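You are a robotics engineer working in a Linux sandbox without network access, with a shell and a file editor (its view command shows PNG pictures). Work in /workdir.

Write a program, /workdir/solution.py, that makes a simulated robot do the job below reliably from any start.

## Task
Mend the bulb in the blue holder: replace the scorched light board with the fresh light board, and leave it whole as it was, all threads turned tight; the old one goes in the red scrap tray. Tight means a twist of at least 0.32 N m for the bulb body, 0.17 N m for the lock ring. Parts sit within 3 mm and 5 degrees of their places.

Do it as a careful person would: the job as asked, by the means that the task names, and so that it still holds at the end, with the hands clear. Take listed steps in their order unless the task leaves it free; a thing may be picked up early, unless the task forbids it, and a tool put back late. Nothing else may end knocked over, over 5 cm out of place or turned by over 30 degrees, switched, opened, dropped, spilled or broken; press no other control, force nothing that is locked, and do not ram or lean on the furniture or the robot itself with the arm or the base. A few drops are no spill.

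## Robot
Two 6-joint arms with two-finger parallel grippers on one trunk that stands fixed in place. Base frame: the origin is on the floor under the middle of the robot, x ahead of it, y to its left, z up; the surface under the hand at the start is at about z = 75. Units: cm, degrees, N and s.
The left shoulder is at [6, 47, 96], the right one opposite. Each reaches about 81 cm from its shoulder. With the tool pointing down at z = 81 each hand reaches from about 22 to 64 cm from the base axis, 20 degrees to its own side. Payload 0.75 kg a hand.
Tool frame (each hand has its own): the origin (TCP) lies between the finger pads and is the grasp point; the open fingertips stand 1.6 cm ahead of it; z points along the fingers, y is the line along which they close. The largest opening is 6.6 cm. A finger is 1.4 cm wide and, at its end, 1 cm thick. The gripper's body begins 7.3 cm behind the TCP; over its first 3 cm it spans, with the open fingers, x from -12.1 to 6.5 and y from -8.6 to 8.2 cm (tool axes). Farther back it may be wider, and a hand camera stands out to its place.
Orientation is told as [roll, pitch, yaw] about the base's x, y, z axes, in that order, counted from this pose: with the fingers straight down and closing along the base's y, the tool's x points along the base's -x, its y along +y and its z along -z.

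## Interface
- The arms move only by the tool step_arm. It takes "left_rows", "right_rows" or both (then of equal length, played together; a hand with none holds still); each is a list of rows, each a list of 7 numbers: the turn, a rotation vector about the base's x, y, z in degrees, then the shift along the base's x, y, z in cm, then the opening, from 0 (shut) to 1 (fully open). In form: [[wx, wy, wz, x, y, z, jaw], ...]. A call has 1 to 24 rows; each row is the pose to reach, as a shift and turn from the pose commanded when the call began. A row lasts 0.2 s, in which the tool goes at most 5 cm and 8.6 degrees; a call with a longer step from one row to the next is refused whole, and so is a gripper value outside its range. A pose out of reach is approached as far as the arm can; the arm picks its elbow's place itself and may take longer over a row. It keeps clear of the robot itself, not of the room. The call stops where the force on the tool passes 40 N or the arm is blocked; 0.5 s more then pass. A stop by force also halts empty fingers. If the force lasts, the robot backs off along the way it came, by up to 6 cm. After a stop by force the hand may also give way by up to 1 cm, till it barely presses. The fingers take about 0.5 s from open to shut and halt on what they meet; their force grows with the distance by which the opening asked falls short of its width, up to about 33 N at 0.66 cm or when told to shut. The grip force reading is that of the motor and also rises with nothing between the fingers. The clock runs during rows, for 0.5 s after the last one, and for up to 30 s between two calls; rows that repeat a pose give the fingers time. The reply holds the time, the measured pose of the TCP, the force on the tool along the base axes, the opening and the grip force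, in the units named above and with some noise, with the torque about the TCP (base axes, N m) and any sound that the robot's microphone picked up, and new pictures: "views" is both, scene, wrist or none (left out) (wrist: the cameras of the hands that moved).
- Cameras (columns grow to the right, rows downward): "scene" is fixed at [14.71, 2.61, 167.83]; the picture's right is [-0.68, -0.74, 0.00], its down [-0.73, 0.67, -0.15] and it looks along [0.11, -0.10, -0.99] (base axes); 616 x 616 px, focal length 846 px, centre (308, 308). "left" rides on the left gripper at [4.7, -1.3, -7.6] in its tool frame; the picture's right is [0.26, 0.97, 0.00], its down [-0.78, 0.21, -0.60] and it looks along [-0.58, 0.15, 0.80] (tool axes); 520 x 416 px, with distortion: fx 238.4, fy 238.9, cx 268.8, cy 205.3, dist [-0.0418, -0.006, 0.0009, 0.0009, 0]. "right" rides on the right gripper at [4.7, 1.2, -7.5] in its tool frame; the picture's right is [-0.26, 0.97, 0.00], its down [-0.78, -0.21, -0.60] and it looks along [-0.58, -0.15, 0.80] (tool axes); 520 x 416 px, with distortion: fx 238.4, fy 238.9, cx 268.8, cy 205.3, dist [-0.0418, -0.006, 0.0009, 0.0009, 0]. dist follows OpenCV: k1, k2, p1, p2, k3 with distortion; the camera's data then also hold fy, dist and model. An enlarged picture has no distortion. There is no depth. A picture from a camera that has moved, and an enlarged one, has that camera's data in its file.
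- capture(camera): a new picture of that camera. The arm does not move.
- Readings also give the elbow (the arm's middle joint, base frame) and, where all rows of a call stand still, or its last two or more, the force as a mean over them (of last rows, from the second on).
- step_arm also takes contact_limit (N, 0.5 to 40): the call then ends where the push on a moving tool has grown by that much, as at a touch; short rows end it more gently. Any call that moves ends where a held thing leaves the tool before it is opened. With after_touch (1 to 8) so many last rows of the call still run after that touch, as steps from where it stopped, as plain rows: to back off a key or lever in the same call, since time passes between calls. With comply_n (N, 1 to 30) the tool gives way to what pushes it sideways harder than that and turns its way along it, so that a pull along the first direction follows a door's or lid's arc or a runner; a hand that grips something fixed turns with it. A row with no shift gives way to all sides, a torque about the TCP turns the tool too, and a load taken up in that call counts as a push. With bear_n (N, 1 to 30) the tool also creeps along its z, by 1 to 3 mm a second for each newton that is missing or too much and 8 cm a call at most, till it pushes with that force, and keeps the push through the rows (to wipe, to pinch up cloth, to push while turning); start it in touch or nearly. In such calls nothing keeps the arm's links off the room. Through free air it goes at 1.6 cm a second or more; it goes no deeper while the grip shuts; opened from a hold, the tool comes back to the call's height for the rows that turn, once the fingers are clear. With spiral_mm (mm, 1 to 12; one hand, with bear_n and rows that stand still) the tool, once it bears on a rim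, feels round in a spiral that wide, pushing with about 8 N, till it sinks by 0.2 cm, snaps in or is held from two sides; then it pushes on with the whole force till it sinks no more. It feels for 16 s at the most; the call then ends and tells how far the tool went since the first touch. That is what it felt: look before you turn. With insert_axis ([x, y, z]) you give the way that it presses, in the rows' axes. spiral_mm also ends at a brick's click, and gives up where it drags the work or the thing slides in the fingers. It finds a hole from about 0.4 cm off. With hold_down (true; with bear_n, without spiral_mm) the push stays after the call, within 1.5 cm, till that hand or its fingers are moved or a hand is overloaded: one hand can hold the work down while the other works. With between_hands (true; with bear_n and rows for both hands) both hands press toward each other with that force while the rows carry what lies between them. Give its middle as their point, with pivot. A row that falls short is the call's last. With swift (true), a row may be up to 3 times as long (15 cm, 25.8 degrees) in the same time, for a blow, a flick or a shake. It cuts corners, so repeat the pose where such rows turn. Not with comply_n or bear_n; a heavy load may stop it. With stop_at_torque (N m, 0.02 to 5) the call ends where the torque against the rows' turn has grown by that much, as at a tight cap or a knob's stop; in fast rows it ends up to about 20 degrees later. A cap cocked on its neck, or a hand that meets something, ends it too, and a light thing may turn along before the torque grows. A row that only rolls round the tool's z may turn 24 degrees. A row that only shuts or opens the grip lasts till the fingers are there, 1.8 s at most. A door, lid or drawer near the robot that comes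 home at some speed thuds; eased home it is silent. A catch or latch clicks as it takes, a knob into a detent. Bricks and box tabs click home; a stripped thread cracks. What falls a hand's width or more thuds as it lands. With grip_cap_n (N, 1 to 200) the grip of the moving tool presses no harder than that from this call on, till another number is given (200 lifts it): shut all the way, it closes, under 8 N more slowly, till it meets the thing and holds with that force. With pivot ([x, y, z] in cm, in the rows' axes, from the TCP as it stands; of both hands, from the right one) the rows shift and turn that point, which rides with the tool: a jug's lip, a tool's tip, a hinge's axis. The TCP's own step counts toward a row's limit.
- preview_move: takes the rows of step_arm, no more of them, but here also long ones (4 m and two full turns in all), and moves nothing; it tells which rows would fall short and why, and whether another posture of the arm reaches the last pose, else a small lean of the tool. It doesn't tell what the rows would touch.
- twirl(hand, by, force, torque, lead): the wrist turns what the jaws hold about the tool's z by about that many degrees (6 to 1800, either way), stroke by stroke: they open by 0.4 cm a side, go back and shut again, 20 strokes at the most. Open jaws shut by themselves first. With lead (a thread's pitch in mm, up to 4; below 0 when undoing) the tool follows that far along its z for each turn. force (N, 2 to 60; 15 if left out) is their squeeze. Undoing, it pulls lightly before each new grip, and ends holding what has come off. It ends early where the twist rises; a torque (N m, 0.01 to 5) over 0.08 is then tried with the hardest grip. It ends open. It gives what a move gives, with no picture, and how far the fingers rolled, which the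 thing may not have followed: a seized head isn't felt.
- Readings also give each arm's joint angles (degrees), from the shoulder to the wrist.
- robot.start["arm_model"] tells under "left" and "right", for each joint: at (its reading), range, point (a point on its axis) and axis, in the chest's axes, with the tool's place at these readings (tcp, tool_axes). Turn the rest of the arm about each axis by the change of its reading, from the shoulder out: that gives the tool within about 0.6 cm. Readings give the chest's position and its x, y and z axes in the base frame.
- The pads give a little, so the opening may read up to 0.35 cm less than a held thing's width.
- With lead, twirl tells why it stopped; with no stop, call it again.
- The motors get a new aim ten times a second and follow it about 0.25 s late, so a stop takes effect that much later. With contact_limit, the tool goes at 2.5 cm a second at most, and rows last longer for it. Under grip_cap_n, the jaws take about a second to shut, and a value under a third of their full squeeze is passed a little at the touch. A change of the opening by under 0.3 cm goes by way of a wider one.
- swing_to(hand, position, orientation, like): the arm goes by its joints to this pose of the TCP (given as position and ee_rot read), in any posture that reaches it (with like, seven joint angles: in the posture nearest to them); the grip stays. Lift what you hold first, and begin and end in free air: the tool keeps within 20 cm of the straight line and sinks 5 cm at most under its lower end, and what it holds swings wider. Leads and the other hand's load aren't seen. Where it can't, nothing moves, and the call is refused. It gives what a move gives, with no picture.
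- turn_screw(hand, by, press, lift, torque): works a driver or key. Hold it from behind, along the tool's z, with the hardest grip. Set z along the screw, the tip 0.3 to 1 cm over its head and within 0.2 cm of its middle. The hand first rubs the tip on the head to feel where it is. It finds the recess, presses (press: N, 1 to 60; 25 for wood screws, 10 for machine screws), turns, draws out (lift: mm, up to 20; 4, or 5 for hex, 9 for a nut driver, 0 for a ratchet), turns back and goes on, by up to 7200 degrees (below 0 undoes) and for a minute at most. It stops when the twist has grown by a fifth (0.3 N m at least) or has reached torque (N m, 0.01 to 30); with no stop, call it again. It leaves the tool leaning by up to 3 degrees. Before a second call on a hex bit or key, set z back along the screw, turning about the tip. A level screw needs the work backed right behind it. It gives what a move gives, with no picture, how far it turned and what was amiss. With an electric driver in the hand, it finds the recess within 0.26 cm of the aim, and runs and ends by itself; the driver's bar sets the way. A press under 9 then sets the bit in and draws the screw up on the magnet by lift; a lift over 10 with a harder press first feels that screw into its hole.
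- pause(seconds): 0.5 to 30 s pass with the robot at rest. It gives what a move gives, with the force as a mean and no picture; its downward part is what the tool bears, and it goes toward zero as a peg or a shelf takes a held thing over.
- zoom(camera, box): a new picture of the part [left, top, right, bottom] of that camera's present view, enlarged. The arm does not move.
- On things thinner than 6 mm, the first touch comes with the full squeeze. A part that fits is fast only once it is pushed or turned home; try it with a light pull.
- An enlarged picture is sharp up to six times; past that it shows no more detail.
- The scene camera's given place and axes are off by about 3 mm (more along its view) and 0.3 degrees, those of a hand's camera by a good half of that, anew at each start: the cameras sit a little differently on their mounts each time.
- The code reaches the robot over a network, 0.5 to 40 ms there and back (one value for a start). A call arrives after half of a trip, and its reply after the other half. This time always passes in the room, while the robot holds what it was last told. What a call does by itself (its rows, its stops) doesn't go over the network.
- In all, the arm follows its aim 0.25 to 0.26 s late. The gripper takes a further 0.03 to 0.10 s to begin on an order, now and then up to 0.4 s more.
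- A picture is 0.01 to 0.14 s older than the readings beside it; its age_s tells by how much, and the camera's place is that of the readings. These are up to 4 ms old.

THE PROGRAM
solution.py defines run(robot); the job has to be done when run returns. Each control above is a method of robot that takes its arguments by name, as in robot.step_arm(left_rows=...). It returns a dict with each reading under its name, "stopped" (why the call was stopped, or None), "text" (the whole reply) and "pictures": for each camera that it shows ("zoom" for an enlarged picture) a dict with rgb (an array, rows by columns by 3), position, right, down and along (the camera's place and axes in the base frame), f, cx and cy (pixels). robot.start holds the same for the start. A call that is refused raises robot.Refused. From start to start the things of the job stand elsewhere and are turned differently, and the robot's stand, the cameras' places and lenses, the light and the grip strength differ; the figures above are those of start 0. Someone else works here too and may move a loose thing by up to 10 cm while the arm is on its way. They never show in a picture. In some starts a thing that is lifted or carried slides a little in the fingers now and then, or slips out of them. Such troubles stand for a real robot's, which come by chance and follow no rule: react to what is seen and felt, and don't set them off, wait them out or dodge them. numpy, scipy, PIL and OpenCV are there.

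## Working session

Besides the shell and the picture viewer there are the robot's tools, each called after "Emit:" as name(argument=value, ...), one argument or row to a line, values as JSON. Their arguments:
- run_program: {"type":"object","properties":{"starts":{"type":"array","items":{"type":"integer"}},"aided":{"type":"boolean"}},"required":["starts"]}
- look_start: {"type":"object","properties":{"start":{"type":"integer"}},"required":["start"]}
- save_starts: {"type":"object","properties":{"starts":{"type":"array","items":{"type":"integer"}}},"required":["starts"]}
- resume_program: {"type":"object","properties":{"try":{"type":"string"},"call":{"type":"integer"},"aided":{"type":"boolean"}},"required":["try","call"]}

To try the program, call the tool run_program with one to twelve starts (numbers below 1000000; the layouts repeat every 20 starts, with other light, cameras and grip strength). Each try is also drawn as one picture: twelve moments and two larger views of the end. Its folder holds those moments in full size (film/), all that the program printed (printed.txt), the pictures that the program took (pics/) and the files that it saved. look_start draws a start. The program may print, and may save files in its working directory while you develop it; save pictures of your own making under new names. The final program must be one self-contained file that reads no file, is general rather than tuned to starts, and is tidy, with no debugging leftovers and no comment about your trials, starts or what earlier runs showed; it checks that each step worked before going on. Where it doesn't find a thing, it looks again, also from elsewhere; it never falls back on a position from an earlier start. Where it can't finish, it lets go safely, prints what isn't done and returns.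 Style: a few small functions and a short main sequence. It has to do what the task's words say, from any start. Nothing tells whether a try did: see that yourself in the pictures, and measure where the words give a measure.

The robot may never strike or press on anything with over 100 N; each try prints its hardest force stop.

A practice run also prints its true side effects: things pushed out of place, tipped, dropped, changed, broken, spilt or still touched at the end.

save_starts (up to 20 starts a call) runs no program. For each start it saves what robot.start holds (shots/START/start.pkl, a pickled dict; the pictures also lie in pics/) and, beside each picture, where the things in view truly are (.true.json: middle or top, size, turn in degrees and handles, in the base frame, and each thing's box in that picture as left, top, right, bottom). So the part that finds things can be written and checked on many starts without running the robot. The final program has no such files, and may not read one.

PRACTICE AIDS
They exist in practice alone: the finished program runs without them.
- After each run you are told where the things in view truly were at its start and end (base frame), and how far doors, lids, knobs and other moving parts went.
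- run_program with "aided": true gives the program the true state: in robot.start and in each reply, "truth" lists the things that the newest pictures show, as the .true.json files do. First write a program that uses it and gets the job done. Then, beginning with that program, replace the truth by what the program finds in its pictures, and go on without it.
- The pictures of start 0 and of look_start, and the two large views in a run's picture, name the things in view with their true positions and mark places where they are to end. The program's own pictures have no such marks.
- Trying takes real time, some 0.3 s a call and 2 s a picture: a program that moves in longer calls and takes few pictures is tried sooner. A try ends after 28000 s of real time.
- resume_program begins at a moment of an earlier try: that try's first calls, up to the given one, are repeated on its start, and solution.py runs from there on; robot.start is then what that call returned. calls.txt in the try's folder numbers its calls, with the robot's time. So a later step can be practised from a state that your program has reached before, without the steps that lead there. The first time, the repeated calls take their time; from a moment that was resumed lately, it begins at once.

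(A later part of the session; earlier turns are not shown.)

```bash
cd /workdir && R=$(ls -d runs/* | tail -1); cut -c1-210 $R/printed.txt | head -150
```

```text
  0     0 > prepare 
  0     0  > find_holder 
  7     7  < find_holder = None [36.15 -5.18 84.4 ] t0.0 yaw -0.1
  7     7  > search  fresh board
 10     7   < recognise  fresh board = [ 33.23 -19.    75.28] t0.3 fit [ 33.23 -19.    75.28] t0.3 [0.91 1.  ] TRUE [ 33.1  -18.3   75.02] t0 y46.0 (0)
 10     7  < search = [ 33.23 -19.    75.28] t0.3 
 10     7  > search  scrap tray
 13     7   < recognise  scrap tray = [39.31 10.55 75.75] t1.3 fit [39.31 10.55 75.75] t1.3 [0.86] TRUE [39.3 11.3 75. ] t0 y-108.0 (0)
 13     7  < search = [39.31 10.55 75.75] t1.3 
 13     7  > calibrate  left
 15    13   cal fit [-0.07  2.24 -0.95  4.28  0.76  1.87] [0.37 0.99]
 15    13   cal fit [-0.03  0.    0.   -0.07 -0.27  0.02] [0.99 0.98 0.99]
 17    14   cal fit [ 0.43 -0.59  1.02 -1.41 -1.03 -0.02] [0.98 0.91 0.99]
 20    17   cal fit [ 0.22  0.22  0.44 -0.28 -0.48 -0.08] [0.93 1.   0.98]
 24    20   cal fit [ 0.14 -0.08  0.05 -0.14 -0.36  0.04] [0.98 1.   0.98]
 27    23   cal fit [-0.03 -0.12  0.05 -0.2   0.13 -0.03] [0.97 1.   0.97]
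 30    25   cal fit [ 0.05 -0.03  0.04  0.    0.04  0.02] [0.96 1.   0.98]
 30    25  < calibrate = None error [-0.28 -1.17  0.29 -2.92  0.4  -1.85] mount [ 0.06  0.06  0.24 -0.01  0.16 -0.  ]
 30    25  > calibrate  right
 34    34   cal fit [-1.32  0.77  0.14  3.03  5.95 -1.38] [0.99 0.98]
 34    34   cal fit [ 0.   -0.    0.    0.01 -0.02 -0.  ] [0.99 1.   0.98]
 36    36   cal fit [ 0.03  0.13  0.21  0.32 -0.13 -0.01] [0.99 1.   0.98]
 39    38   cal fit [-0.52  0.53  0.16  0.2   0.26 -0.  ] [0.97 1.   0.98]
 42    41   cal fit [-0.04  0.07  0.04  0.03 -0.01 -0.  ] [0.99 1.   0.98]
 45    44   cal fit [ 0.03 -0.05 -0.    0.14 -0.13  0.09] [0.99 1.   0.98]
 48    46   cal fit [ 0.02 -0.02  0.04  0.1  -0.1  -0.11] [1.   1.   0.98]
 48    46  < calibrate = None error [ 0.22 -0.09 -0.27 -3.33 -5.84  1.46] mount [ 0.11 -0.16 -0.01  0.    0.04  0.05]
 48    46  > feel_height  right
 56    58   < lower right [36.15 -5.18 89.35] t0.0 = True tool [36.09 -5.14 90.52] t0.2 tw2 F[4.1 4.4 5.8] Mz-0.02 w0.00
 57    59  < feel_height = None error [ 0.22 -0.09 -0.54 -3.33 -5.84  1.46]
 57    59 > take_off  dome
 63    66  < take_hold  dome = True tool [36.15 -5.18 86.21] t0.1 tw5 F[4.  4.9 8.7] Mz-0.01 w5.76 TRUE [36.  -4.5 84.5] t0 y-90.0 (0)
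 64    69  HEARD pop
 64    69  < pull_free right dome = True tool [36.24 -5.14 87.23] t0.2 tw5 F[ 1.2  1.1 -3.1] Mz0.00 w5.76 TRUE [36.1 -4.4 85.5] t0 y-90.0 (0)
 65    70 > park  right [right]
 65    70  < free_spot  [right] = [ 28.15 -13.18  75.  ] room 5.0 stretch [-56.5]
 68    74  > set_down  right [ 28.15 -13.18  75.  ] -3.23
 69    74   < check_load right = True held [-0.14 -0.02 -0.19  0.14  1.89 -0.  ] [0.87] -> [ 28.18 -13.46  80.68] t2.0 TRUE [ 28.  -13.   80.7] t1 y-147.0 (0)
 74    84   < lower right [ 27.96 -13.15  75.65] t1.9 = True tool [ 28.15 -13.01  76.6 ] t2.2 tw-54 F[-1.  -0.1  1.7] Mz0.03 w5.76
 76    86  < set_down = True 
 76    86 > take_off  lock ring
 76    86  > unscrew 
 83    95   < take_hold  lock ring = True tool [36.2  -5.17 86.16] t0.1 tw-157 F[-2.2 -3.5  2.2] Mz0.01 w5.02 
 84    96   roll -20 tool [36.24 -5.18 86.17] t0.2 tw-138 F[1.5 1.2 5.5] Mz-0.20 w5.06 aimtilt 1.0  -90.0
 85   101   roll -300 tool [36.16 -5.16 86.21] t0.5 tw163 F[-2.4 -2.2  2.6] Mz-0.05 w5.05 aimtilt 0.8  -90.0
 88   109   < pull_free right lock ring = False tool [36.14 -5.16 86.2 ] t0.5 tw163 F[ 0.6  1.2 -0.8] Mz-0.03 w5.05 
 95   118   < take_hold  lock ring = True tool [36.19 -5.11 86.6 ] t0.2 tw-157 F[ 2.6  3.3 -1.8] Mz0.00 w5.04 
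 96   120   roll -20 tool [36.2 -5.1 86.6] t0.4 tw-138 F[ 4.6  4.8 -0.1] Mz-0.08 w5.04 aimtilt 3.8  -90.0
 97   124   roll -300 tool [36.16 -5.14 86.95] t0.9 tw163 F[ -5.2  -6.6 -13.1] Mz-0.11 w5.06 aimtilt 3.8  -90.0
 98   127   STOP stopped in row 13 (right hand): the held thing left the tool; the commanded pose is now the measured one
 99   129   < pull_free right lock ring = False tool [36.16 -5.17 87.79] t0.8 tw163 F[6.7 9.3 2.7] Mz0.05 w0.00 
108   140   < take_hold  lock ring = True tool [36.2  -5.16 86.56] t0.1 tw-157 F[-4.2 -4.7  0.9] Mz-0.01 w5.07 
109   142   roll -20 tool [36.23 -5.16 86.57] t0.3 tw-137 F[-4.7 -5.2  1.3] Mz-0.06 w5.07 aimtilt 0.8  -90.0
110   146   roll -300 tool [36.17 -5.08 86.62] t0.8 tw162 F[-0.4 -1.1  4.8] Mz-0.05 w5.08 aimtilt 0.2  -90.0
111   150   < pull_free right lock ring = True tool [36.16 -5.11 87.59] t0.6 tw162 F[ 1.7  2.  -3.7] Mz-0.03 w5.08 
111   150  < unscrew = True 
112   151 > park  right [right]
112   151  < free_spot  [right] = [28.15  2.32 75.  ] room 5.0 stretch [-18.4]
115   155  > set_down  right [28.15  2.32 75.  ] 135.81
116   155   < check_load right = True held [-0.   -0.04  0.15 -1.09 -1.19 -0.  ] [0.54 0.61] -> [28.33  2.16 80.4 ] t1.6 TRUE [28.   2.7 80.3] t2 y66.0 (0)
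121   165   < lower right [28.06  2.29 76.15] t1.6 = True tool [28.14  2.71 77.29] t2.3 tw73 F[2.6 5.3 3.5] Mz0.06 w5.07
123   167  < set_down = True 
123   167 > take_off  scorched board
130   175  HEARD pop
130   175  < take_hold  scorched board = True tool [36.16 -5.23 85.89] t0.2 tw76 F[2.  2.8 2. ] Mz0.02 w1.14 
131   178  < pull_free right scorched board = True tool [36.21 -5.2  87.08] t0.2 tw75 F[ 1.1  1.1 -4.1] Mz-0.01 w1.14 
132   180 > scrap 
132   180  > pick_up  left scorched board
132   180   > park  right [left right]
132   180    < free_spot  [left right] = [28.15 10.32 75.  ] room 5.0 stretch [-50.1, 2.4]
134   183    > set_down  right [28.15 10.32 75.  ] 118.87
135   183     < check_load right = True held [-0.04 -0.03 -0.26 -0.21  1.38  0.  ] [0.59 1.  ] -> [28.5  10.34 80.85] t3.3 TRUE [28.   11.   80.62] t6 y-100.0 (0)
140   189     < lower right [28.16 10.24 75.89] t1.4 = True tool [28.21 10.57 80.26] t3.8 tw52 F[ -5.3 -11.3   1.3] Mz-0.01 w1.14
140   189    < set_down = False 
140   189    < free_spot  [left right] = [45.15  0.82 75.  ] room 4.3 stretch [0.7, 5.4]
144   195    > set_down  right [45.15  0.82 75.  ] -9.31
145   195     < check_load right = True held [-0.03  0.01 -0.31  0.57  2.51  0.01] [0.71 0.91] -> [45.07  0.98 79.1 ] t4.0 TRUE [44.6   1.6  79.02] t5 y132.0 (0)
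152   203     < lower right [45.04  0.81 75.83] t2.6 = True tool [44.9   1.08 80.3 ] t6.8 tw-60 F[-1.5 -2.7  0.1] Mz0.00 w1.14
152   203    < set_down = False 
152   203    < free_spot  [left right] = [27.65 -5.68 75.  ] room 4.5 stretch [-9.8, -39.3]
154   205    TEXT right hand out of reach, approached as far as the arm can: row 2 (row 2: the arm is stretched; short by 0.2 cm and 4.0 degrees)
156   208    > set_down  right [27.65 -5.68 75.  ] -27.66
157   208     < check_load right = True held [-0.03  0.01 -0.33  1.05  3.03  0.02] [0.71 0.88] -> [27.62 -5.88 80.78] t0.8 TRUE [27.3  -5.3  80.72] t2 y117.0 (0)
162   218     < lower right [27.52 -5.65 75.81] t3.2 = True tool [27.72 -5.28 76.93] t3.8 tw-88 F[-1.5 -1.2  0.6] Mz-0.04 w1.14
164   220    < set_down = True 
164   220   > fetch  left scorched board
172   233    < recognise  scorched board = [27.71 -5.17 75.03] t0.2 fit [27.71 -5.17 75.03] t0.2 [0.98 1.  ] TRUE [27.4  -4.6  75.02] t0 y119.0 (0)
176   236    < recognise  scorched board = None fit [27.69 -5.16 75.02] t0.3 [0.87 0.99] TRUE [27.4  -4.6  75.02] t0 y119.0 (0)
176   236   < fetch = False 
176   236   > search  scorched board
182   242    < recognise  scorched board = [27.51 -5.29 75.37] t0.2 fit [27.51 -5.29 75.37] t0.2 [0.95 1.  ] TRUE [27.4  -4.6  75.02] t0 y119.0 (0)
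182   242   < search = [27.51 -5.29 75.37] t0.2 
182   242   > fetch  left scorched board
186   248    < recognise  scorched board = [27.72 -5.17 75.03] t0.3 fit [27.72 -5.17 75.03] t0.3 [0.98 1.  ] TRUE [27.4  -4.6  75.02] t0 y119.0 (0)
188   250    < recognise  scorched board = None fit [27.71 -5.14 74.98] t0.3 [0.92 0.99] TRUE [27.4  -4.6  75.02] t0 y119.0 (0)
188   250   < fetch = False 
188   250   > search  scorched board
194   256    < recognise  scorched board = [27.51 -5.29 75.37] t0.2 fit [27.51 -5.29 75.37] t0.2 [0.93 1.  ] TRUE [27.4  -4.6  75.02] t0 y119.0 (0)
194   256   < search = [27.51 -5.29 75.37] t0.2 
194   256   > fetch  left scorched board
198   262    < recognise  scorched board = [27.73 -5.2  75.03] t0.2 fit [27.73 -5.2  75.03] t0.2 [0.94 1.  ] TRUE [27.4  -4.6  75.02] t0 y119.0 (0)
202   264    < recognise  scorched board = None fit [27.7  -5.19 75.05] t0.3 [0.92 0.97] TRUE [27.4  -4.6  75.02] t0 y119.0 (0)
202   264   < fetch = False 
202   264   > search  scorched board
208   271    < recognise  scorched board = None fit [30.57  8.76 75.48] t0.3 [0.  0.6] TRUE [27.4  -4.6  75.02] t0 y119.0 (-1)
209   271    < recognise  scorched board = None fit [ 28.52 -13.91  75.03] t0.0 [0.   0.26] TRUE [27.4  -4.6  75.02] t0 y119.0 (0)
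210   271    < recognise  scorched board = [27.51 -5.28 75.41] t0.2 fit [27.51 -5.28 75.41] t0.2 [0.95 0.92] TRUE [27.4  -4.6  75.02] t0 y119.0 (0)
210   271   < search = [27.51 -5.28 75.41] t0.2 
210   271   > fetch  left scorched board
214   277    < recognise  scorched board = [27.74 -5.17 75.06] t0.2 fit [27.74 -5.17 75.06] t0.2 [0.94 0.98] TRUE [27.4  -4.6  75.02] t0 y119.0 (0)
216   278    < recognise  scorched board = None fit [27.72 -5.16 75.04] t0.3 [0.98 0.94] TRUE [27.4  -4.6  75.02] t0 y119.0 (0)
216   278   < fetch = False 
216   278   > search  scorched board
222   284    < recognise  scorched board = None fit [30.57  8.76 75.48] t0.3 [0.  0.6] TRUE [27.4  -4.6  75.02] t0 y119.0 (-1)
223   284    < recognise  scorched board = None fit [ 28.52 -13.91  75.02] t0.1 [0.   0.27] TRUE [27.4  -4.6  75.02] t0 y119.0 (0)
224   284    < recognise  scorched board = [27.51 -5.28 75.41] t0.2 fit [27.51 -5.28 75.41] t0.2 [0.95 0.92] TRUE [27.4  -4.6  75.02] t0 y119.0 (0)
224   284   < search = [27.51 -5.28 75.41] t0.2 
224   284   > fetch  left scorched board
228   290    < recognise  scorched board = [27.73 -5.18 75.08] t0.2 fit [27.73 -5.18 75.08] t0.2 [0.92 0.98] TRUE [27.4  -4.6  75.02] t0 y119.0 (0)
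231   292    < recognise  scorched board = None fit [27.69 -5.16 75.06] t0.3 [0.87 0.92] TRUE [27.4  -4.6  75.02] t0 y119.0 (0)
231   292   < fetch = False 
231   292   > search  scorched board
237   299    < recognise  scorched board = None fit [ 28.52 -13.91  75.02] t0.1 [0.   0.27] TRUE [27.4  -4.6  75.02] t0 y119.0 (0)
238   299    < recognise  scorched board = None fit [30.57  8.76 75.47] t0.3 [0.   0.59] TRUE [27.4  -4.6  75.02] t0 y119.0 (-1)
239   299    < recognise  scorched board = [27.51 -5.28 75.42] t0.2 fit [27.51 -5.28 75.42] t0.2 [0.95 0.92] TRUE [27.4  -4.6  75.02] t0 y119.0 (0)
239   299   < search = [27.51 -5.28 75.42] t0.2 
239   299   > fetch  left scorched board
243   305    < recognise  scorched board = [27.72 -5.19 75.06] t0.2 fit [27.72 -5.19 75.06] t0.2 [0.94 0.99] TRUE [27.4  -4.6  75.02] t0 y119.0 (0)
245   306    < recognise  scorched board = None fit [27.7  -5.19 75.04] t0.3 [0.89 0.93] TRUE [27.4  -4.6  75.02] t0 y119.0 (0)
245   306   < fetch = False 
245   306   > search  scorched board
251   312    < recognise  scorched board = None fit [ 28.52 -13.91  75.02] t0.1 [0.   0.27] TRUE [27.4  -4.6  75.02] t0 y119.0 (0)
252   312    < recognise  scorched board = None fit [30.57  8.76 75.47] t0.3 [0.   0.59] TRUE [27.4  -4.6  75.02] t0 y119.0 (-1)
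253   312    < recognise  scorched board = [27.51 -5.28 75.41] t0.2 fit [27.51 -5.28 75.41] t0.2 [0.95 0.92] TRUE [27.4  -4.6  75.02] t0 y119.0 (0)
253   312   < search = [27.51 -5.28 75.41] t0.2 
253   312   > fetch  left scorched board
257   319    < recognise  scorched board = [27.72 -5.15 75.02] t0.2 fit [27.72 -5.15 75.02] t0.2 [0.96 0.97] TRUE [27.4  -4.6  75.02] t0 y119.0 (0)
259   320    < recognise  scorched board = None fit [27.7  -5.15 75.06] t0.2 [0.91 0.93] TRUE [27.4  -4.6  75.02] t0 y119.0 (0)
259   320   < fetch = False 
259   320   > search  scorched board
265   326    < recognise  scorched board = None fit [30.57  8.76 75.48] t0.2 [0.   0.59] TRUE [27.4  -4.6  75.02] t0 y119.0 (-1)
266   326    < recognise  scorched board = None fit [ 28.52 -13.91  75.03] t0.1 [0.   0.26] TRUE [27.4  -4.6  75.02] t0 y119.0 (0)
267   326    < recognise  scorched board = [27.51 -5.28 75.42] t0.2 fit [27.51 -5.28 75.42] t0.2 [0.95 0.92] TRUE [27.4  -4.6  75.02] t0 y119.0 (0)
267   326   < search = [27.51 -5.28 75.42] t0.2 
267   326   > fetch  left scorched board
271   332    < recognise  scorched board = [27.75 -5.18 75.04] t0.2 fit [27.75 -5.18 75.04] t0.2 [0.94 0.99] TRUE [27.4  -4.6  75.02] t0 y119.0 (0)
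274   334    < recognise  scorched board = None fit [27.71 -5.16 75.04] t0.3 [0.98 0.94] TRUE [27.4  -4.6  75.02] t0 y119.0 (0)
274   334   < fetch = False 
274   334   > search  scorched board
280   341    < recognise  scorched board = None fit [30.57  8.76 75.48] t0.3 [0.  0.6] TRUE [27.4  -4.6  75.02] t0 y119.0 (-1)
```

```bash
cd /workdir; ls; cat src/p1_geom.py src/p2_const.py
```

```text
dev
final.py
old
pics
runs
shots
solution.py
src
start0
from dataclasses import dataclass

import cv2
import numpy as np
from scipy import ndimage
from scipy.optimize import least_squares
from scipy.spatial import cKDTree
from scipy.spatial.transform import Rotation

# ---------------------------------------------------------------- poses (4 x 4; cm and degrees)

FINGERS_DOWN = np.diag([-1.0, 1.0, -1.0])


def turn(rotvec):
    return Rotation.from_rotvec(np.array(rotvec, float), degrees=True).as_matrix()


def rotvec(matrix):
    return Rotation.from_matrix(matrix[:3, :3]).as_rotvec(degrees=True)


def pose(point=(0, 0, 0), axes=np.eye(3)):
    out = np.eye(4)
    out[:3, :3], out[:3, 3] = axes, point
    return out


def lift(height):
    return pose((0, 0, height))


def standing(point, yaw=0.0):
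    return pose(point, turn((0, 0, yaw)))


def upright(point, yaw):
    """A tool pose with the fingers straight down."""
    return standing(point, yaw) @ pose(axes=FINGERS_DOWN)


def nudge(start, step):
    """The pose shifted by step[:3] and turned about its own origin by step[3:]."""
    return pose(start[:3, 3] + step[:3], turn(step[3:]) @ start[:3, :3])


def gap(start, goal):
    """The step that nudges start to goal."""
    return np.r_[goal[:3, 3] - start[:3, 3], rotvec(goal[:3, :3] @ start[:3, :3].T)]


def place(frame, points):
    return np.asarray(points, float) @ frame[:3, :3].T + frame[:3, 3]


def heading(tool):
    """The yaw of a tool pose."""
    return np.degrees(np.arctan2(-tool[0, 1], tool[1, 1]))


def tilt(frame):
    return np.degrees(np.arccos(min(1.0, abs(frame[2, 2]))))


def wrap(angle):
    return (angle + 180) % 360 - 180


def length(vector):
    return float(np.linalg.norm(vector))


def lathe(*profile):
    """Points on the circles (radius, height) of a turned shape."""
    angles = np.radians(np.arange(0, 360, 7.5))
    return np.array([(r * np.cos(a), r * np.sin(a), z) for r, z in profile for a in angles])


def block(xs, ys, zs):
    return np.array([(x, y, z) for x in xs for y in ys for z in zs], float)


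def sheet(centre, half, height, pitch=0.25):
    """A level grid of points round a centre."""
    xs, ys = (c + np.arange(-h, h + pitch / 2, pitch) for c, h in zip(centre, half))
    return np.stack(np.broadcast_arrays(xs[:, None], ys[None, :], float(height)), -1)


# ---------------------------------------------------------------- the things and the hand

TABLE = 75.0
RIM = 84.4                   # height of the bulb body's rim; the holder's frame has its origin there
PITCH = 0.15                 # of the lock ring's thread
THREAD = 0.3                 # its length
TIGHT = 0.42                 # N m, enough for the ring and for the body, which takes the same twist
TRIES = 5

EDGE_MIN = 5                 # weakest colour step that counts as an edge
WOOD, BLUE, RED = (1, 0, -1), (-0.6, 0, 0.6), (1, -0.5, -0.5)


@dataclass(eq=False)
class Part:
    """A loose thing; its frame has the origin in the middle of its underside."""
    name: str
    model: list              # (convex shape, tint) pairs, the nearest to the camera first
    seat: float = 0.0        # height of its underside over the rim, when it is fitted
    width: float = 0.0       # where it is gripped
    grasp: float = 0.0       # height of the TCP over its underside
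    opening: float = 0.0     # of the fingers, to pass round it

    @property
    def points(self):
        return np.vstack([shape for shape, _ in self.model])

    @property
    def in_hand(self):
        """Its frame in the tool's, when it is held as meant."""
        return pose((0, 0, self.grasp), FINGERS_DOWN)


CAP = [(2.95 * np.cos(a), 1.55 + 2.65 * np.sin(a)) for a in np.radians(np.arange(0, 91, 7.5))]
BOARD = [(lathe((0.62, 0.15), (0.62, 2.08)), None), (lathe((2.57, 0), (2.57, 0.15)), None)]
DOME = Part("dome", [(lathe((2.92, 0), *CAP), None)], 0.05, 5.85, 1.85, 6.6)
RING = Part("lock ring", [(lathe((2.16, 1.35)), None), (lathe((2.57, 0), (2.57, 1.35)), None)], -0.2, 5.08, 2.0, 6.3)
OLD = Part("scorched board", BOARD, -0.45, 1.13, 2.15, 3.0)
FRESH = Part("fresh board", BOARD, -0.45, 1.13, 2.15, 3.0)
TRAY = Part("scrap tray", [(block((-5.5, 5.5), (-4.5, 4.5), (1.0, 2.2)), RED)])
TRAY_FLOOR = 0.4

BODY = [(1.8, -4.0), (2.89, -0.45), (2.89, 0.0)]
BASE = [(lathe((2.9, -7.8), (2.9, -7.5)), BLUE), (block((-4.51, 4.51), (-4.51, 4.51), (-9.4, -7.8)), WOOD)]
WHOLE_BULB = [(lathe(*BODY, (2.92, DOME.seat), *[(r, z + DOME.seat) for r, z in CAP]), None)] + BASE
BULB_TOP = RIM + DOME.seat + CAP[-1][1]
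POST_TOP = RIM + OLD.seat + 2.15

FULL_OPEN = 6.6
TIP = 1.6                    # of the fingers, ahead of the TCP
HAND = np.vstack([block(np.linspace(-3.6, 3.6, 5), np.linspace(-8.6, 8.6, 11), (-7.3,)),
                  block((5, 6.5), (-3, -1.5, 0, 1.5, 3), (-7.3,)),
                  block(np.linspace(-12.1, -5, 5), (-4, -2, 0, 2, 4), (-7.3,))])
CHEST = 15.5                 # how far the robot's chest stands out
MAX_LEAN = 5.0               # of the tool, to reach a thing
JOINTS = [0, 1, 3, 4, 5, 6]  # the arm's real joints among the seven readings
PLAY = np.array([0.13, 0.72, 0.42, 0.18, 0.2, 0.22])   # how far each joint trails its command, degrees


def fingers(width):
    """The two fingers as convex bodies in the tool's frame."""
    return [np.vstack([block((-0.6, 0.6), (0, 0.6), (TIP,)), block((-0.9, 0.9), (0,), (-5.5,)),
                       block((-3, 3), (1.6, 4), (-5.5,))]) * (1, side, 1) + (0, side * width / 2, 0)
            for side in (-1, 1)]


class Trouble(Exception):
    """A step that can't be finished."""
```

```bash
cd /workdir; cat src/p3_vision.py
```

```text
# ---------------------------------------------------------------- fitting outlines to pictures

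class View:
    """A picture with its camera."""

    def __init__(self, picture):
        self.rgb = picture["rgb"]
        self.camera = pose(picture["position"], np.c_[picture["right"], picture["down"], picture["along"]])
        self.focal = np.array([picture["f"], picture.get("fy", picture["f"])])
        self.centre = np.array([picture["cx"], picture["cy"]])
        self.radial = picture.get("dist", (0, 0))[:2]
        self.size = np.array(self.rgb.shape[1::-1])
        self.smooth = cv2.GaussianBlur(self.rgb.astype(np.float32), (0, 0), 0.9)
        self.blind = np.zeros(self.rgb.shape[:2], np.uint8)

    def project(self, points):
        local = (np.asarray(points, float) - self.camera[:3, 3]) @ self.camera[:3, :3]
        flat = local[..., :2] / np.maximum(local[..., 2:], 0.3)
        r2 = np.minimum((flat ** 2).sum(-1, keepdims=True), 3.0)
        return self.centre + self.focal * flat * (1 + r2 * (self.radial[0] + r2 * self.radial[1]))

    def colours(self, pixels):
        """The colours at an n x m grid of pixel positions; NaN outside the picture."""
        grid = (pixels - 0.5).astype(np.float32)
        return cv2.remap(self.smooth, grid, None, cv2.INTER_LINEAR, borderValue=(np.nan,) * 3)

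    def sample(self, points):
        """The colours at an n x m grid of points; NaN where they aren't in sight."""
        pixels = self.project(points)
        cols, rows = np.moveaxis(np.clip(pixels, 0, self.size - 1).astype(int), -1, 0)
        return np.where(self.blind[rows, cols, None] > 0, np.nan, self.colours(pixels))

    def pixels_per_cm(self, point):
        return self.focal[0] / max(1.0, (point - self.camera[:3, 3]) @ self.camera[:3, 2])

    def mask(self, bodies):
        """The pixels covered by convex bodies, with a margin."""
        mask = np.zeros(self.rgb.shape[:2], np.uint8)
        for body in bodies:
            hull = cv2.convexHull(np.clip(self.project(body), -2e4, 2e4).astype(np.int32))
            cv2.fillConvexPoly(mask, hull, 1)
            cv2.polylines(mask, [hull], True, 1, 6)
        return mask


def outline(view, frame, shape, hidden):
    """Points on the visible outline of a convex shape, and their outward normals in the picture."""
    pixels = view.project(place(frame, shape))
    ring = cv2.convexHull(pixels.astype(np.float32), returnPoints=False).ravel()
    ring = np.r_[ring, ring[0]]
    sides = np.diff(pixels[ring], axis=0)
    run = np.r_[0, np.cumsum(np.linalg.norm(sides, axis=1) + 1e-6)]
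    marks = np.linspace(0, run[-1], int(np.clip(run[-1] / 4, 40, 200)), endpoint=False)
    side = np.searchsorted(run, marks, "right") - 1
    points = np.c_[tuple(np.interp(marks, run, shape[ring, k]) for k in range(3))]
    normals = sides[side][:, ::-1] * (1, -1) / np.diff(run)[side, None]
    spots = view.project(place(frame, points))
    normals *= np.sign(((spots - pixels.mean(0)) * normals).sum(1))[:, None]
    cols, rows = np.clip(spots, 0, view.size - 1).astype(int).T
    seen = ((spots > 3) & (spots < view.size - 3)).all(1) & (hidden[rows, cols] == 0)
    return points[seen], normals[seen]


def edge_strength(view, spots, normals, offsets, tint):
    """How sharply the tint (with None: any colour) falls outward, at offsets along each normal."""
    line = spots[:, None] + normals[:, None] * offsets[None, :, None]
    fall = view.colours(line - 0.7 * normals[:, None]) - view.colours(line + 0.7 * normals[:, None])
    strength = np.linalg.norm(fall, axis=2) / 1.5 if tint is None else fall @ np.array(tint, np.float32)
    return np.maximum(np.nan_to_num(strength), 0)


def best_shift(view, spots, normals, tint, reach):
    """The shift in the picture, of reach pixels at most, that lays an outline on the most edges."""
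    offsets = np.arange(-reach - 1.0, reach + 2)
    votes = np.sqrt(np.minimum(edge_strength(view, spots, normals, offsets, tint), 30))
    votes = ndimage.gaussian_filter1d(ndimage.maximum_filter1d(votes, 3, axis=1), 1 + reach / 25, axis=1)
    steps = np.arange(-reach, reach + 1, 1 + reach // 25)
    shifts = np.array([(x, y) for x in steps for y in steps if x * x + y * y <= reach ** 2])
    columns = np.rint(shifts @ normals.T + reach + 1).astype(int)
    return shifts[votes[np.arange(len(spots)), columns].sum(1).argmax()]


def find_edges(view, spots, normals, tint, window):
    """The strongest edge near each spot, to a fraction of a pixel, and whether there is one."""
    offsets = np.arange(-window, window + 0.25, 0.5)
    strength = edge_strength(view, spots, normals, offsets, tint)
    peak = (strength * (1 - 0.4 * (offsets / window) ** 2))[:, 1:-1].argmax(1) + 1
    before, top, after = (strength[np.arange(len(spots)), peak + k] for k in (-1, 0, 1))
    fine = np.clip((after - before) / (4 * np.maximum(2 * top - before - after, 1e-3)), -0.5, 0.5)
    found = (top > EDGE_MIN) & (top >= 0.95 * np.maximum(before, after))
    return spots + normals * (offsets[peak] + fine)[:, None], found


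def fit(view, model, guess, spread, reach):
    """The pose at which a model's outlines lie on the picture's edges, and the share of each that does.

    spread tells how far the guess may be off (3 shifts, 3 turns); outlines are sought within reach cm.
    """
    step = np.zeros(6)
    for window in (7, 5, 3, 2.5):
        frame, hidden, matches = nudge(guess, step), view.blind, []
        for shape, tint in model:
            points, normals = outline(view, frame, shape, hidden)
            hidden = hidden | view.mask([place(frame, shape)])
            if len(points) < 8:
                matches.append((points[:0], normals[:0], normals[:0], 8))
                continue
            spots = view.project(place(frame, points))
            if window == 7:
                pixels = int(reach * view.pixels_per_cm(place(frame, shape).mean(0))) + 1
                spots = spots + best_shift(view, spots, normals, tint, pixels)
            edges, found = find_edges(view, spots, normals, tint, min(window, 3 + 4 * reach))
            matches.append((points[found], normals[found], edges[found], len(points)))

        def misfits(trial):
            moved = nudge(guess, trial)
            return [((view.project(place(moved, p)) - e) * n).sum(1) for p, n, e, _ in matches]

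        def residuals(trial):
            misfit = np.concatenate(misfits(trial))
            soft = misfit * np.sqrt(np.log1p(misfit ** 2 + 1e-9) / (misfit ** 2 + 1e-9))
            return np.r_[0.6 * soft, trial / spread]

        step = least_squares(residuals, step, x_scale=[0.1] * 3 + [1] * 3, max_nfev=25).x
    return nudge(guess, step), [(np.abs(m) < 1.3).sum() / match[3] for m, match in zip(misfits(step), matches)]


def zoom_box(view, points):
    """A box of the picture's own shape, inside it, round these points."""
    pixels = np.clip(view.project(points), 0, view.size)
    low, high = pixels.min(0), pixels.max(0)
    size = view.size * np.clip(((high - low) / view.size).max(), 1 / 6, 1)
    corner = np.clip((low + high - size) / 2, 0, view.size - size)
    return [int(v) for v in (*corner, *(corner + size))]


def around(frame, radius=4.5):
    return place(frame, lathe((radius, 0), (radius - 1, 3.5)))


# ---------------------------------------------------------------- finding things in pictures

def round_things(view, grid):
    """The points of a level grid where something light, about as wide as the bulb's parts, stands out."""
    shade = np.log(view.sample(grid)[..., 2] + 10)
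    light = ndimage.maximum_filter(np.nan_to_num(shade), 3)
    contrasts = []
    for angle in np.radians(np.arange(0, 360, 22.5)):
        way = np.array([np.cos(angle), np.sin(angle)]) / (grid[1, 0, 0] - grid[0, 0, 0])
        inner, outer = (ndimage.shift(image, -np.rint(way * radius), order=0, cval=np.nan)
                        for image, radius in ((light, 2.3), (shade, 3.9)))
        contrasts.append(np.nan_to_num(inner - outer))
    score = ndimage.gaussian_filter(np.percentile(contrasts, 30, axis=0), 1)
    peaks = (score == ndimage.maximum_filter(score, 21)) & (score > 0.12)
    return list(grid[peaks][np.argsort(-score[peaks])][:8])


def red_things(view, grid):
    """The pose of the largest red patch on a level grid, in a list, if it is large enough for the tray."""
    red, green, blue = np.moveaxis(view.sample(grid) + 5, -1, 0)
    labels, count = ndimage.label((red > 1.5 * green) & (blue > 0.8 * green))
    patch = grid[labels == np.bincount(labels.ravel(), minlength=2)[1:].argmax() + 1]
    if len(patch) * (grid[1, 0, 0] - grid[0, 0, 0]) ** 2 < 25:
        return []
    centre, (along, across), angle = cv2.minAreaRect(patch[:, :2].astype(np.float32))
    return [standing((*centre, TABLE), angle if along > across else angle + 90)]


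def candidates(view, part, centre, half):
    """Poses on the bench, within half (x, y) of the centre, where the part may be."""
    if part is TRAY:
        return red_things(view, sheet(centre, half, TABLE + 2))
    return [pose((*point[:2], TABLE)) for point in round_things(view, sheet(centre, half, TABLE + 0.8))]


def tones(view, frame, *circles):
    """The colours in sight on circles (radius, height) round a frame's axis."""
    colours = view.sample(place(frame, lathe(*circles))[None])[0]
    return colours[~np.isnan(colours[:, 0])] + 5


def scorched(view, frame):
    """Whether a board has a brown stain outside its circle of lights."""
    red, _, blue = tones(view, frame, (2.05, 0.15), (2.2, 0.15)).T
    return np.mean(red / blue > 1.22 * np.median(red / blue)) > 0.04


def hollow(view, frame):
    """Whether the middle of a round thing is much darker than its edge."""
    middle, edge = tones(view, frame, (0.3, 0), (1.2, 0), (1.5, 0)), tones(view, frame, (2.35, 1.0))
    return len(middle) > 0 and np.median(middle[:, 2]) < 0.7 * np.median(edge[:, 2])


def recognise(view, part, guess):
    """The part's pose if it is what lies near the guess, else None."""
    spread = (1, 1, 0.25, 1, 1, 15 if part is TRAY else 0.01)
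    frame, shares = fit(view, part.model, guess, spread, 1.5)
    if shares[-1] < 0.5 or abs(frame[2, 3] - guess[2, 3]) > 1.0:
        return None
    if part is not TRAY and hollow(view, frame) != (part is RING):
        return None
    if part in (OLD, FRESH) and scorched(view, frame) != (part is OLD):
        return None
    return frame


def not_mat(view, holder, half):
    """The points round the holder where the view shows anything but the bare mat."""
    grid = sheet(holder[:2, 3], half, TABLE, 0.5)
    shade = np.log(view.sample(grid) + 10)
    mat = np.log(np.median(tones(view, holder, (7.5, TABLE - RIM), (9, TABLE - RIM)), axis=0) + 5)
    unlike = shade - mat
    plain = (np.abs(unlike).max(-1) < 0.42) & (np.ptp(unlike, axis=-1) < 0.2)
    plain[[0, -1]] = plain[:, [0, -1]] = False
    return grid[~plain][:, :2]
```

```bash
cd /workdir; cat src/p4_arm.py
```

```text
# ---------------------------------------------------------------- the scene camera and the arms

class SceneCamera:
    def __init__(self, robot):
        self.robot, self.lens = robot, View(robot.start["pictures"]["scene"])

    def look(self, points):
        return View(self.robot.zoom(camera="scene", box=zoom_box(self.lens, points))["pictures"]["zoom"])


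class Arm:
    """An arm: its kinematics, the friction lag of its joints, the error of its pose reading and its load."""

    def __init__(self, robot, side):
        start, model = robot.start, robot.start["arm_model"][side]
        chest = pose(start["chest position"], np.transpose(start["chest axes"]))
        self.robot, self.side, self.reply = robot, side, start
        self.zero = np.array(model["at"])[JOINTS]
        self.pivots = place(chest, model["point"])[JOINTS]
        self.axes = np.array([chest[:3, :3] @ model["axis"][j] / length(model["axis"][j]) for j in JOINTS])
        self.home = chest @ pose(model["tcp"], Rotation.from_matrix(np.transpose(model["tool_axes"])).as_matrix())
        self.shoulder, elbow, wrist = self.pivots[[1, 2, 4]]
        self.reach = length(elbow - self.shoulder) + length(wrist - elbow) - 0.3
        self.wrist = place(np.linalg.inv(self.home), wrist)
        self.lens = View(start["pictures"][side])
        self.mount = np.linalg.inv(self.home) @ self.lens.camera
        self.aim = FINGERS_DOWN          # the commanded tool axes
        self.lag, self.error, self.jaw = np.zeros(6), np.zeros(6), 1.0
        self.load, self.held, self.sounds = None, None, ""

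    def sense(self, name):
        return np.array(self.reply[f"{self.side}_{name}"])

    @property
    def reading(self):
        axes = Rotation.from_euler("xyz", self.sense("ee_rot"), degrees=True).as_matrix()
        return pose(self.sense("position"), axes @ FINGERS_DOWN)

    @property
    def tool(self):
        """Where the tool truly is, as far as is known."""
        return nudge(self.reading, self.error)

    @property
    def width(self):
        return float(self.sense("gripper_width"))

    @property
    def twist(self):
        """The tool's yaw from the arm's own plane, which the last joint sets."""
        return self.sense("joint angles")[-1] * np.sign(self.axes[-1, 2])

    @property
    def joints(self):
        """The joint readings, refined by the finer pose reading."""
        angles = self.sense("joint angles")[JOINTS]
        tool, jacobian = self.forward(angles)
        weights = np.repeat([3.0, 1.0], 3)
        system = np.vstack([jacobian * weights[:, None], np.eye(6)])
        return angles + np.linalg.lstsq(system, np.r_[gap(tool, self.reading) * weights, np.zeros(6)], rcond=None)[0]

    def forward(self, angles):
        """The tool's pose as it would be read at these joint angles, and the Jacobian."""
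        chain, axes, pivots = np.eye(4), [], []
        for axis, pivot, angle in zip(self.axes, self.pivots, angles - self.zero):
            axes.append(chain[:3, :3] @ axis)
            pivots.append(place(chain, pivot))
            spin = turn(axis * angle)
            chain = chain @ pose(pivot - spin @ pivot, spin)
        tool = chain @ self.home
        return tool, np.vstack([np.radians(np.cross(axes, tool[:3, 3] - pivots).T), np.transpose(axes)])

    def inverse(self, reading, angles):
        for _ in range(12):
            tool, jacobian = self.forward(angles)
            miss = gap(tool, reading)
            if length(miss) < 0.002:
                break
            step = np.linalg.solve(jacobian.T @ jacobian + 1e-5 * np.eye(6), jacobian.T @ miss)
            angles = angles + step / max(1.0, np.abs(step).max() / 15)
            angles[2] = max(angles[2], 3.0)
        return angles

    def bearing(self, point):
        return np.degrees(np.arctan2(point[1] - self.shoulder[1], point[0] - self.shoulder[0]))

    def over(self, point, twist):
        return upright(point, self.bearing(point) + twist)

    def within_reach(self, goal, pivot=0.0):
        """The pose, leaning no more than it must about the point so far ahead of the TCP."""
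        ahead = lift(pivot)
        axis = turn((0, 0, self.bearing(goal[:3, 3]))) @ (0, -1, 0)
        for lean in np.arange(0, 45, 0.5):
            leaning = nudge(goal @ ahead, np.r_[0, 0, 0, axis * lean]) @ np.linalg.inv(ahead)
            if length(place(nudge(leaning, -self.error), self.wrist) - self.shoulder) < self.reach:
                break
        return leaning

    def stretch(self, points, height):
        """About how many degrees the tool must lean to reach points (x, y); below 0 there is reach to spare."""
        wrists = np.asarray(points)[..., :2] - self.shoulder[:2] + place(nudge(upright((0, 0, 0), 0), -self.error),
                                                                         self.wrist)[:2]
        rise = height - self.wrist[2] - self.shoulder[2]
        return np.degrees((np.linalg.norm(wrists, axis=-1) - np.sqrt(self.reach ** 2 - rise ** 2)) / -self.wrist[2])

    def play(self, steps, **options):
        """Send rows, given as steps from the commanded pose."""
        rows = [[float(v) for v in (*step[3:], *step[:3], self.jaw)] for step in steps]
        self.reply = self.robot.step_arm(**{self.side + "_rows": rows}, **options)
        self.sounds += self.reply.get("heard") or ""
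        stopped = self.reply["stopped"] or ""
        self.aim = self.reading[:3, :3] if "left the" in stopped else turn(steps[-1][3:]) @ self.aim
        return not stopped

    def shift(self, step, pace=3.0, **options):
        """Move by a step in a straight line, pace cm a row, taking up each joint's lag on the way."""
        step = np.r_[step, np.zeros(6 - len(step))]
        count = int(np.clip(np.ceil(max(length(step[:3]) / pace, length(step[3:]) / 6)), 1, 24))
        first = angles = turned = self.joints
        origin, jacobian = self.forward(first)
        lag, slack, way, steps = self.lag, jacobian @ self.lag, np.zeros(6), []
        for share in np.arange(1, count + 1) / count:
            angles = self.inverse(nudge(origin, step * share), angles)
            going = np.abs(angles - turned) > (0.03, 0.05, 0.08, 0.12, 0.12, 0.3)
            way = np.where(going, np.sign(angles - turned), way)
            lag = np.where(going & (way * lag < PLAY), way * PLAY, lag)
            turned = np.where(going, angles, turned)
            steps.append(gap(origin, nudge(nudge(origin, step * share), self.forward(angles)[1] @ lag - slack)))
        done = self.play(steps, **options)
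        last = self.joints
        moved = np.abs(last - first) > (0.1, 0.2, 0.25, 0.3, 0.35, 0.3)
        way = np.where(np.abs(last - first) < 3, np.sign(last - first), way)
        lag = lag + angles - last
        self.lag = np.where(moved, way * PLAY, np.clip(lag, -2 * PLAY, 2 * PLAY) if done else np.clip(lag, -PLAY, PLAY))
        return done

    def way_to(self, goal):
        return gap(self.reading, nudge(self.within_reach(goal), -self.error))

    def move(self, goal, pace=3.0, **options):
        return self.shift(self.way_to(goal), pace, **options)

    def settle(self, goal, within=0.1, pace=2.0):
        """Move to a pose and correct until the tool rests within so many cm of it, sideways."""
        for attempt in range(16):
            miss, allowed = self.way_to(goal), within * (1 + attempt / 10)
            if length(miss[:2]) < allowed and abs(miss[2]) < 1.5 * allowed and length(miss[3:]) < 0.4 + 4 * allowed:
                return
            self.shift(miss * (1 if length(miss[:3]) > 0.5 else 0.75), pace)

    def roll(self, angle, rise=0.0, pace=20.0, **options):
        """Turn the last joint alone, clockwise as seen from behind the hand."""
        count = int(np.clip(np.ceil(abs(angle) / pace), 1, 24))
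        self.lag[5] = -PLAY[5] * np.sign(angle * self.axes[-1, 2])
        return self.play([np.r_[0, 0, rise, self.aim[:, 2] * angle] * (k + 1) / count for k in range(count)], **options)

    def travel(self, goal, height):
        """Go to a pose by way of a height that is clear of everything."""
        if self.tool[2, 3] < height - 0.7:
            self.move(lift(height - self.tool[2, 3]) @ self.tool)
        spin = self.twist - wrap(heading(goal) - self.bearing(goal[:3, 3]))
        if abs(spin) > 25:
            self.roll(spin)
        self.move(lift(max(0.0, height - goal[2, 3])) @ goal)
        if goal[2, 3] < height - 0.7:
            self.move(goal)

    def lower(self, goal, force=6.0):
        """Go gently down to a pose; tells whether the tool came to press on something first."""
        for _ in range(4):
            stopped = not self.move(goal, 0.25, contact_limit=force)
            if self.sense("ft_force")[2] > force * 0.75 or not stopped:
                break
        return stopped

    def open(self, width=FULL_OPEN):
        self.jaw, self.load = width / FULL_OPEN, None
        if abs(self.width - width) > 0.15:
            self.play([np.zeros(6)] * 2)

    def grip(self, part, force=20):
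        """Shut the fingers; tells whether they hold the part."""
        self.jaw, self.load = 0.0, part
        self.held = part and part.in_hand
        self.play([np.zeros(6)] * 2, grip_cap_n=force)
        return self.holds(part)

    def holds(self, part):
        if self.load and abs(self.width - self.load.width) > 0.45:
            self.load = None
        return self.load is part

    def look(self, points, past_load=True):
        """An enlarged picture of these points from the hand's camera, placed where it truly is."""
        self.lens.camera = self.tool @ self.mount
        view = View(self.robot.zoom(camera=self.side, box=zoom_box(self.lens, points))["pictures"]["zoom"])
        view.camera = self.mount
        carried = [place(self.held, self.load.points * 1.08)] if self.load and past_load else []
        view.blind = view.mask(fingers(self.width) + carried)
        view.camera = self.tool @ self.mount
        return view

    def check_load(self):
        """See how the load now sits in the fingers; tells whether it is still there."""
        if not (self.load and self.holds(self.load)):
            return False
        view = self.look(around(self.tool @ self.held, 4.0), past_load=False)
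        view.camera = self.mount
        held, shares = fit(view, self.load.model, self.held, (0.2, 0.06, 0.2, 1, 3, 0.01), 0.6)
        if shares[-1] > 0.4:
            self.held = held
        return True

    def carrying(self, frame):
        """The tool's pose that brings the load to a frame."""
        return frame @ np.linalg.inv(self.held)
```

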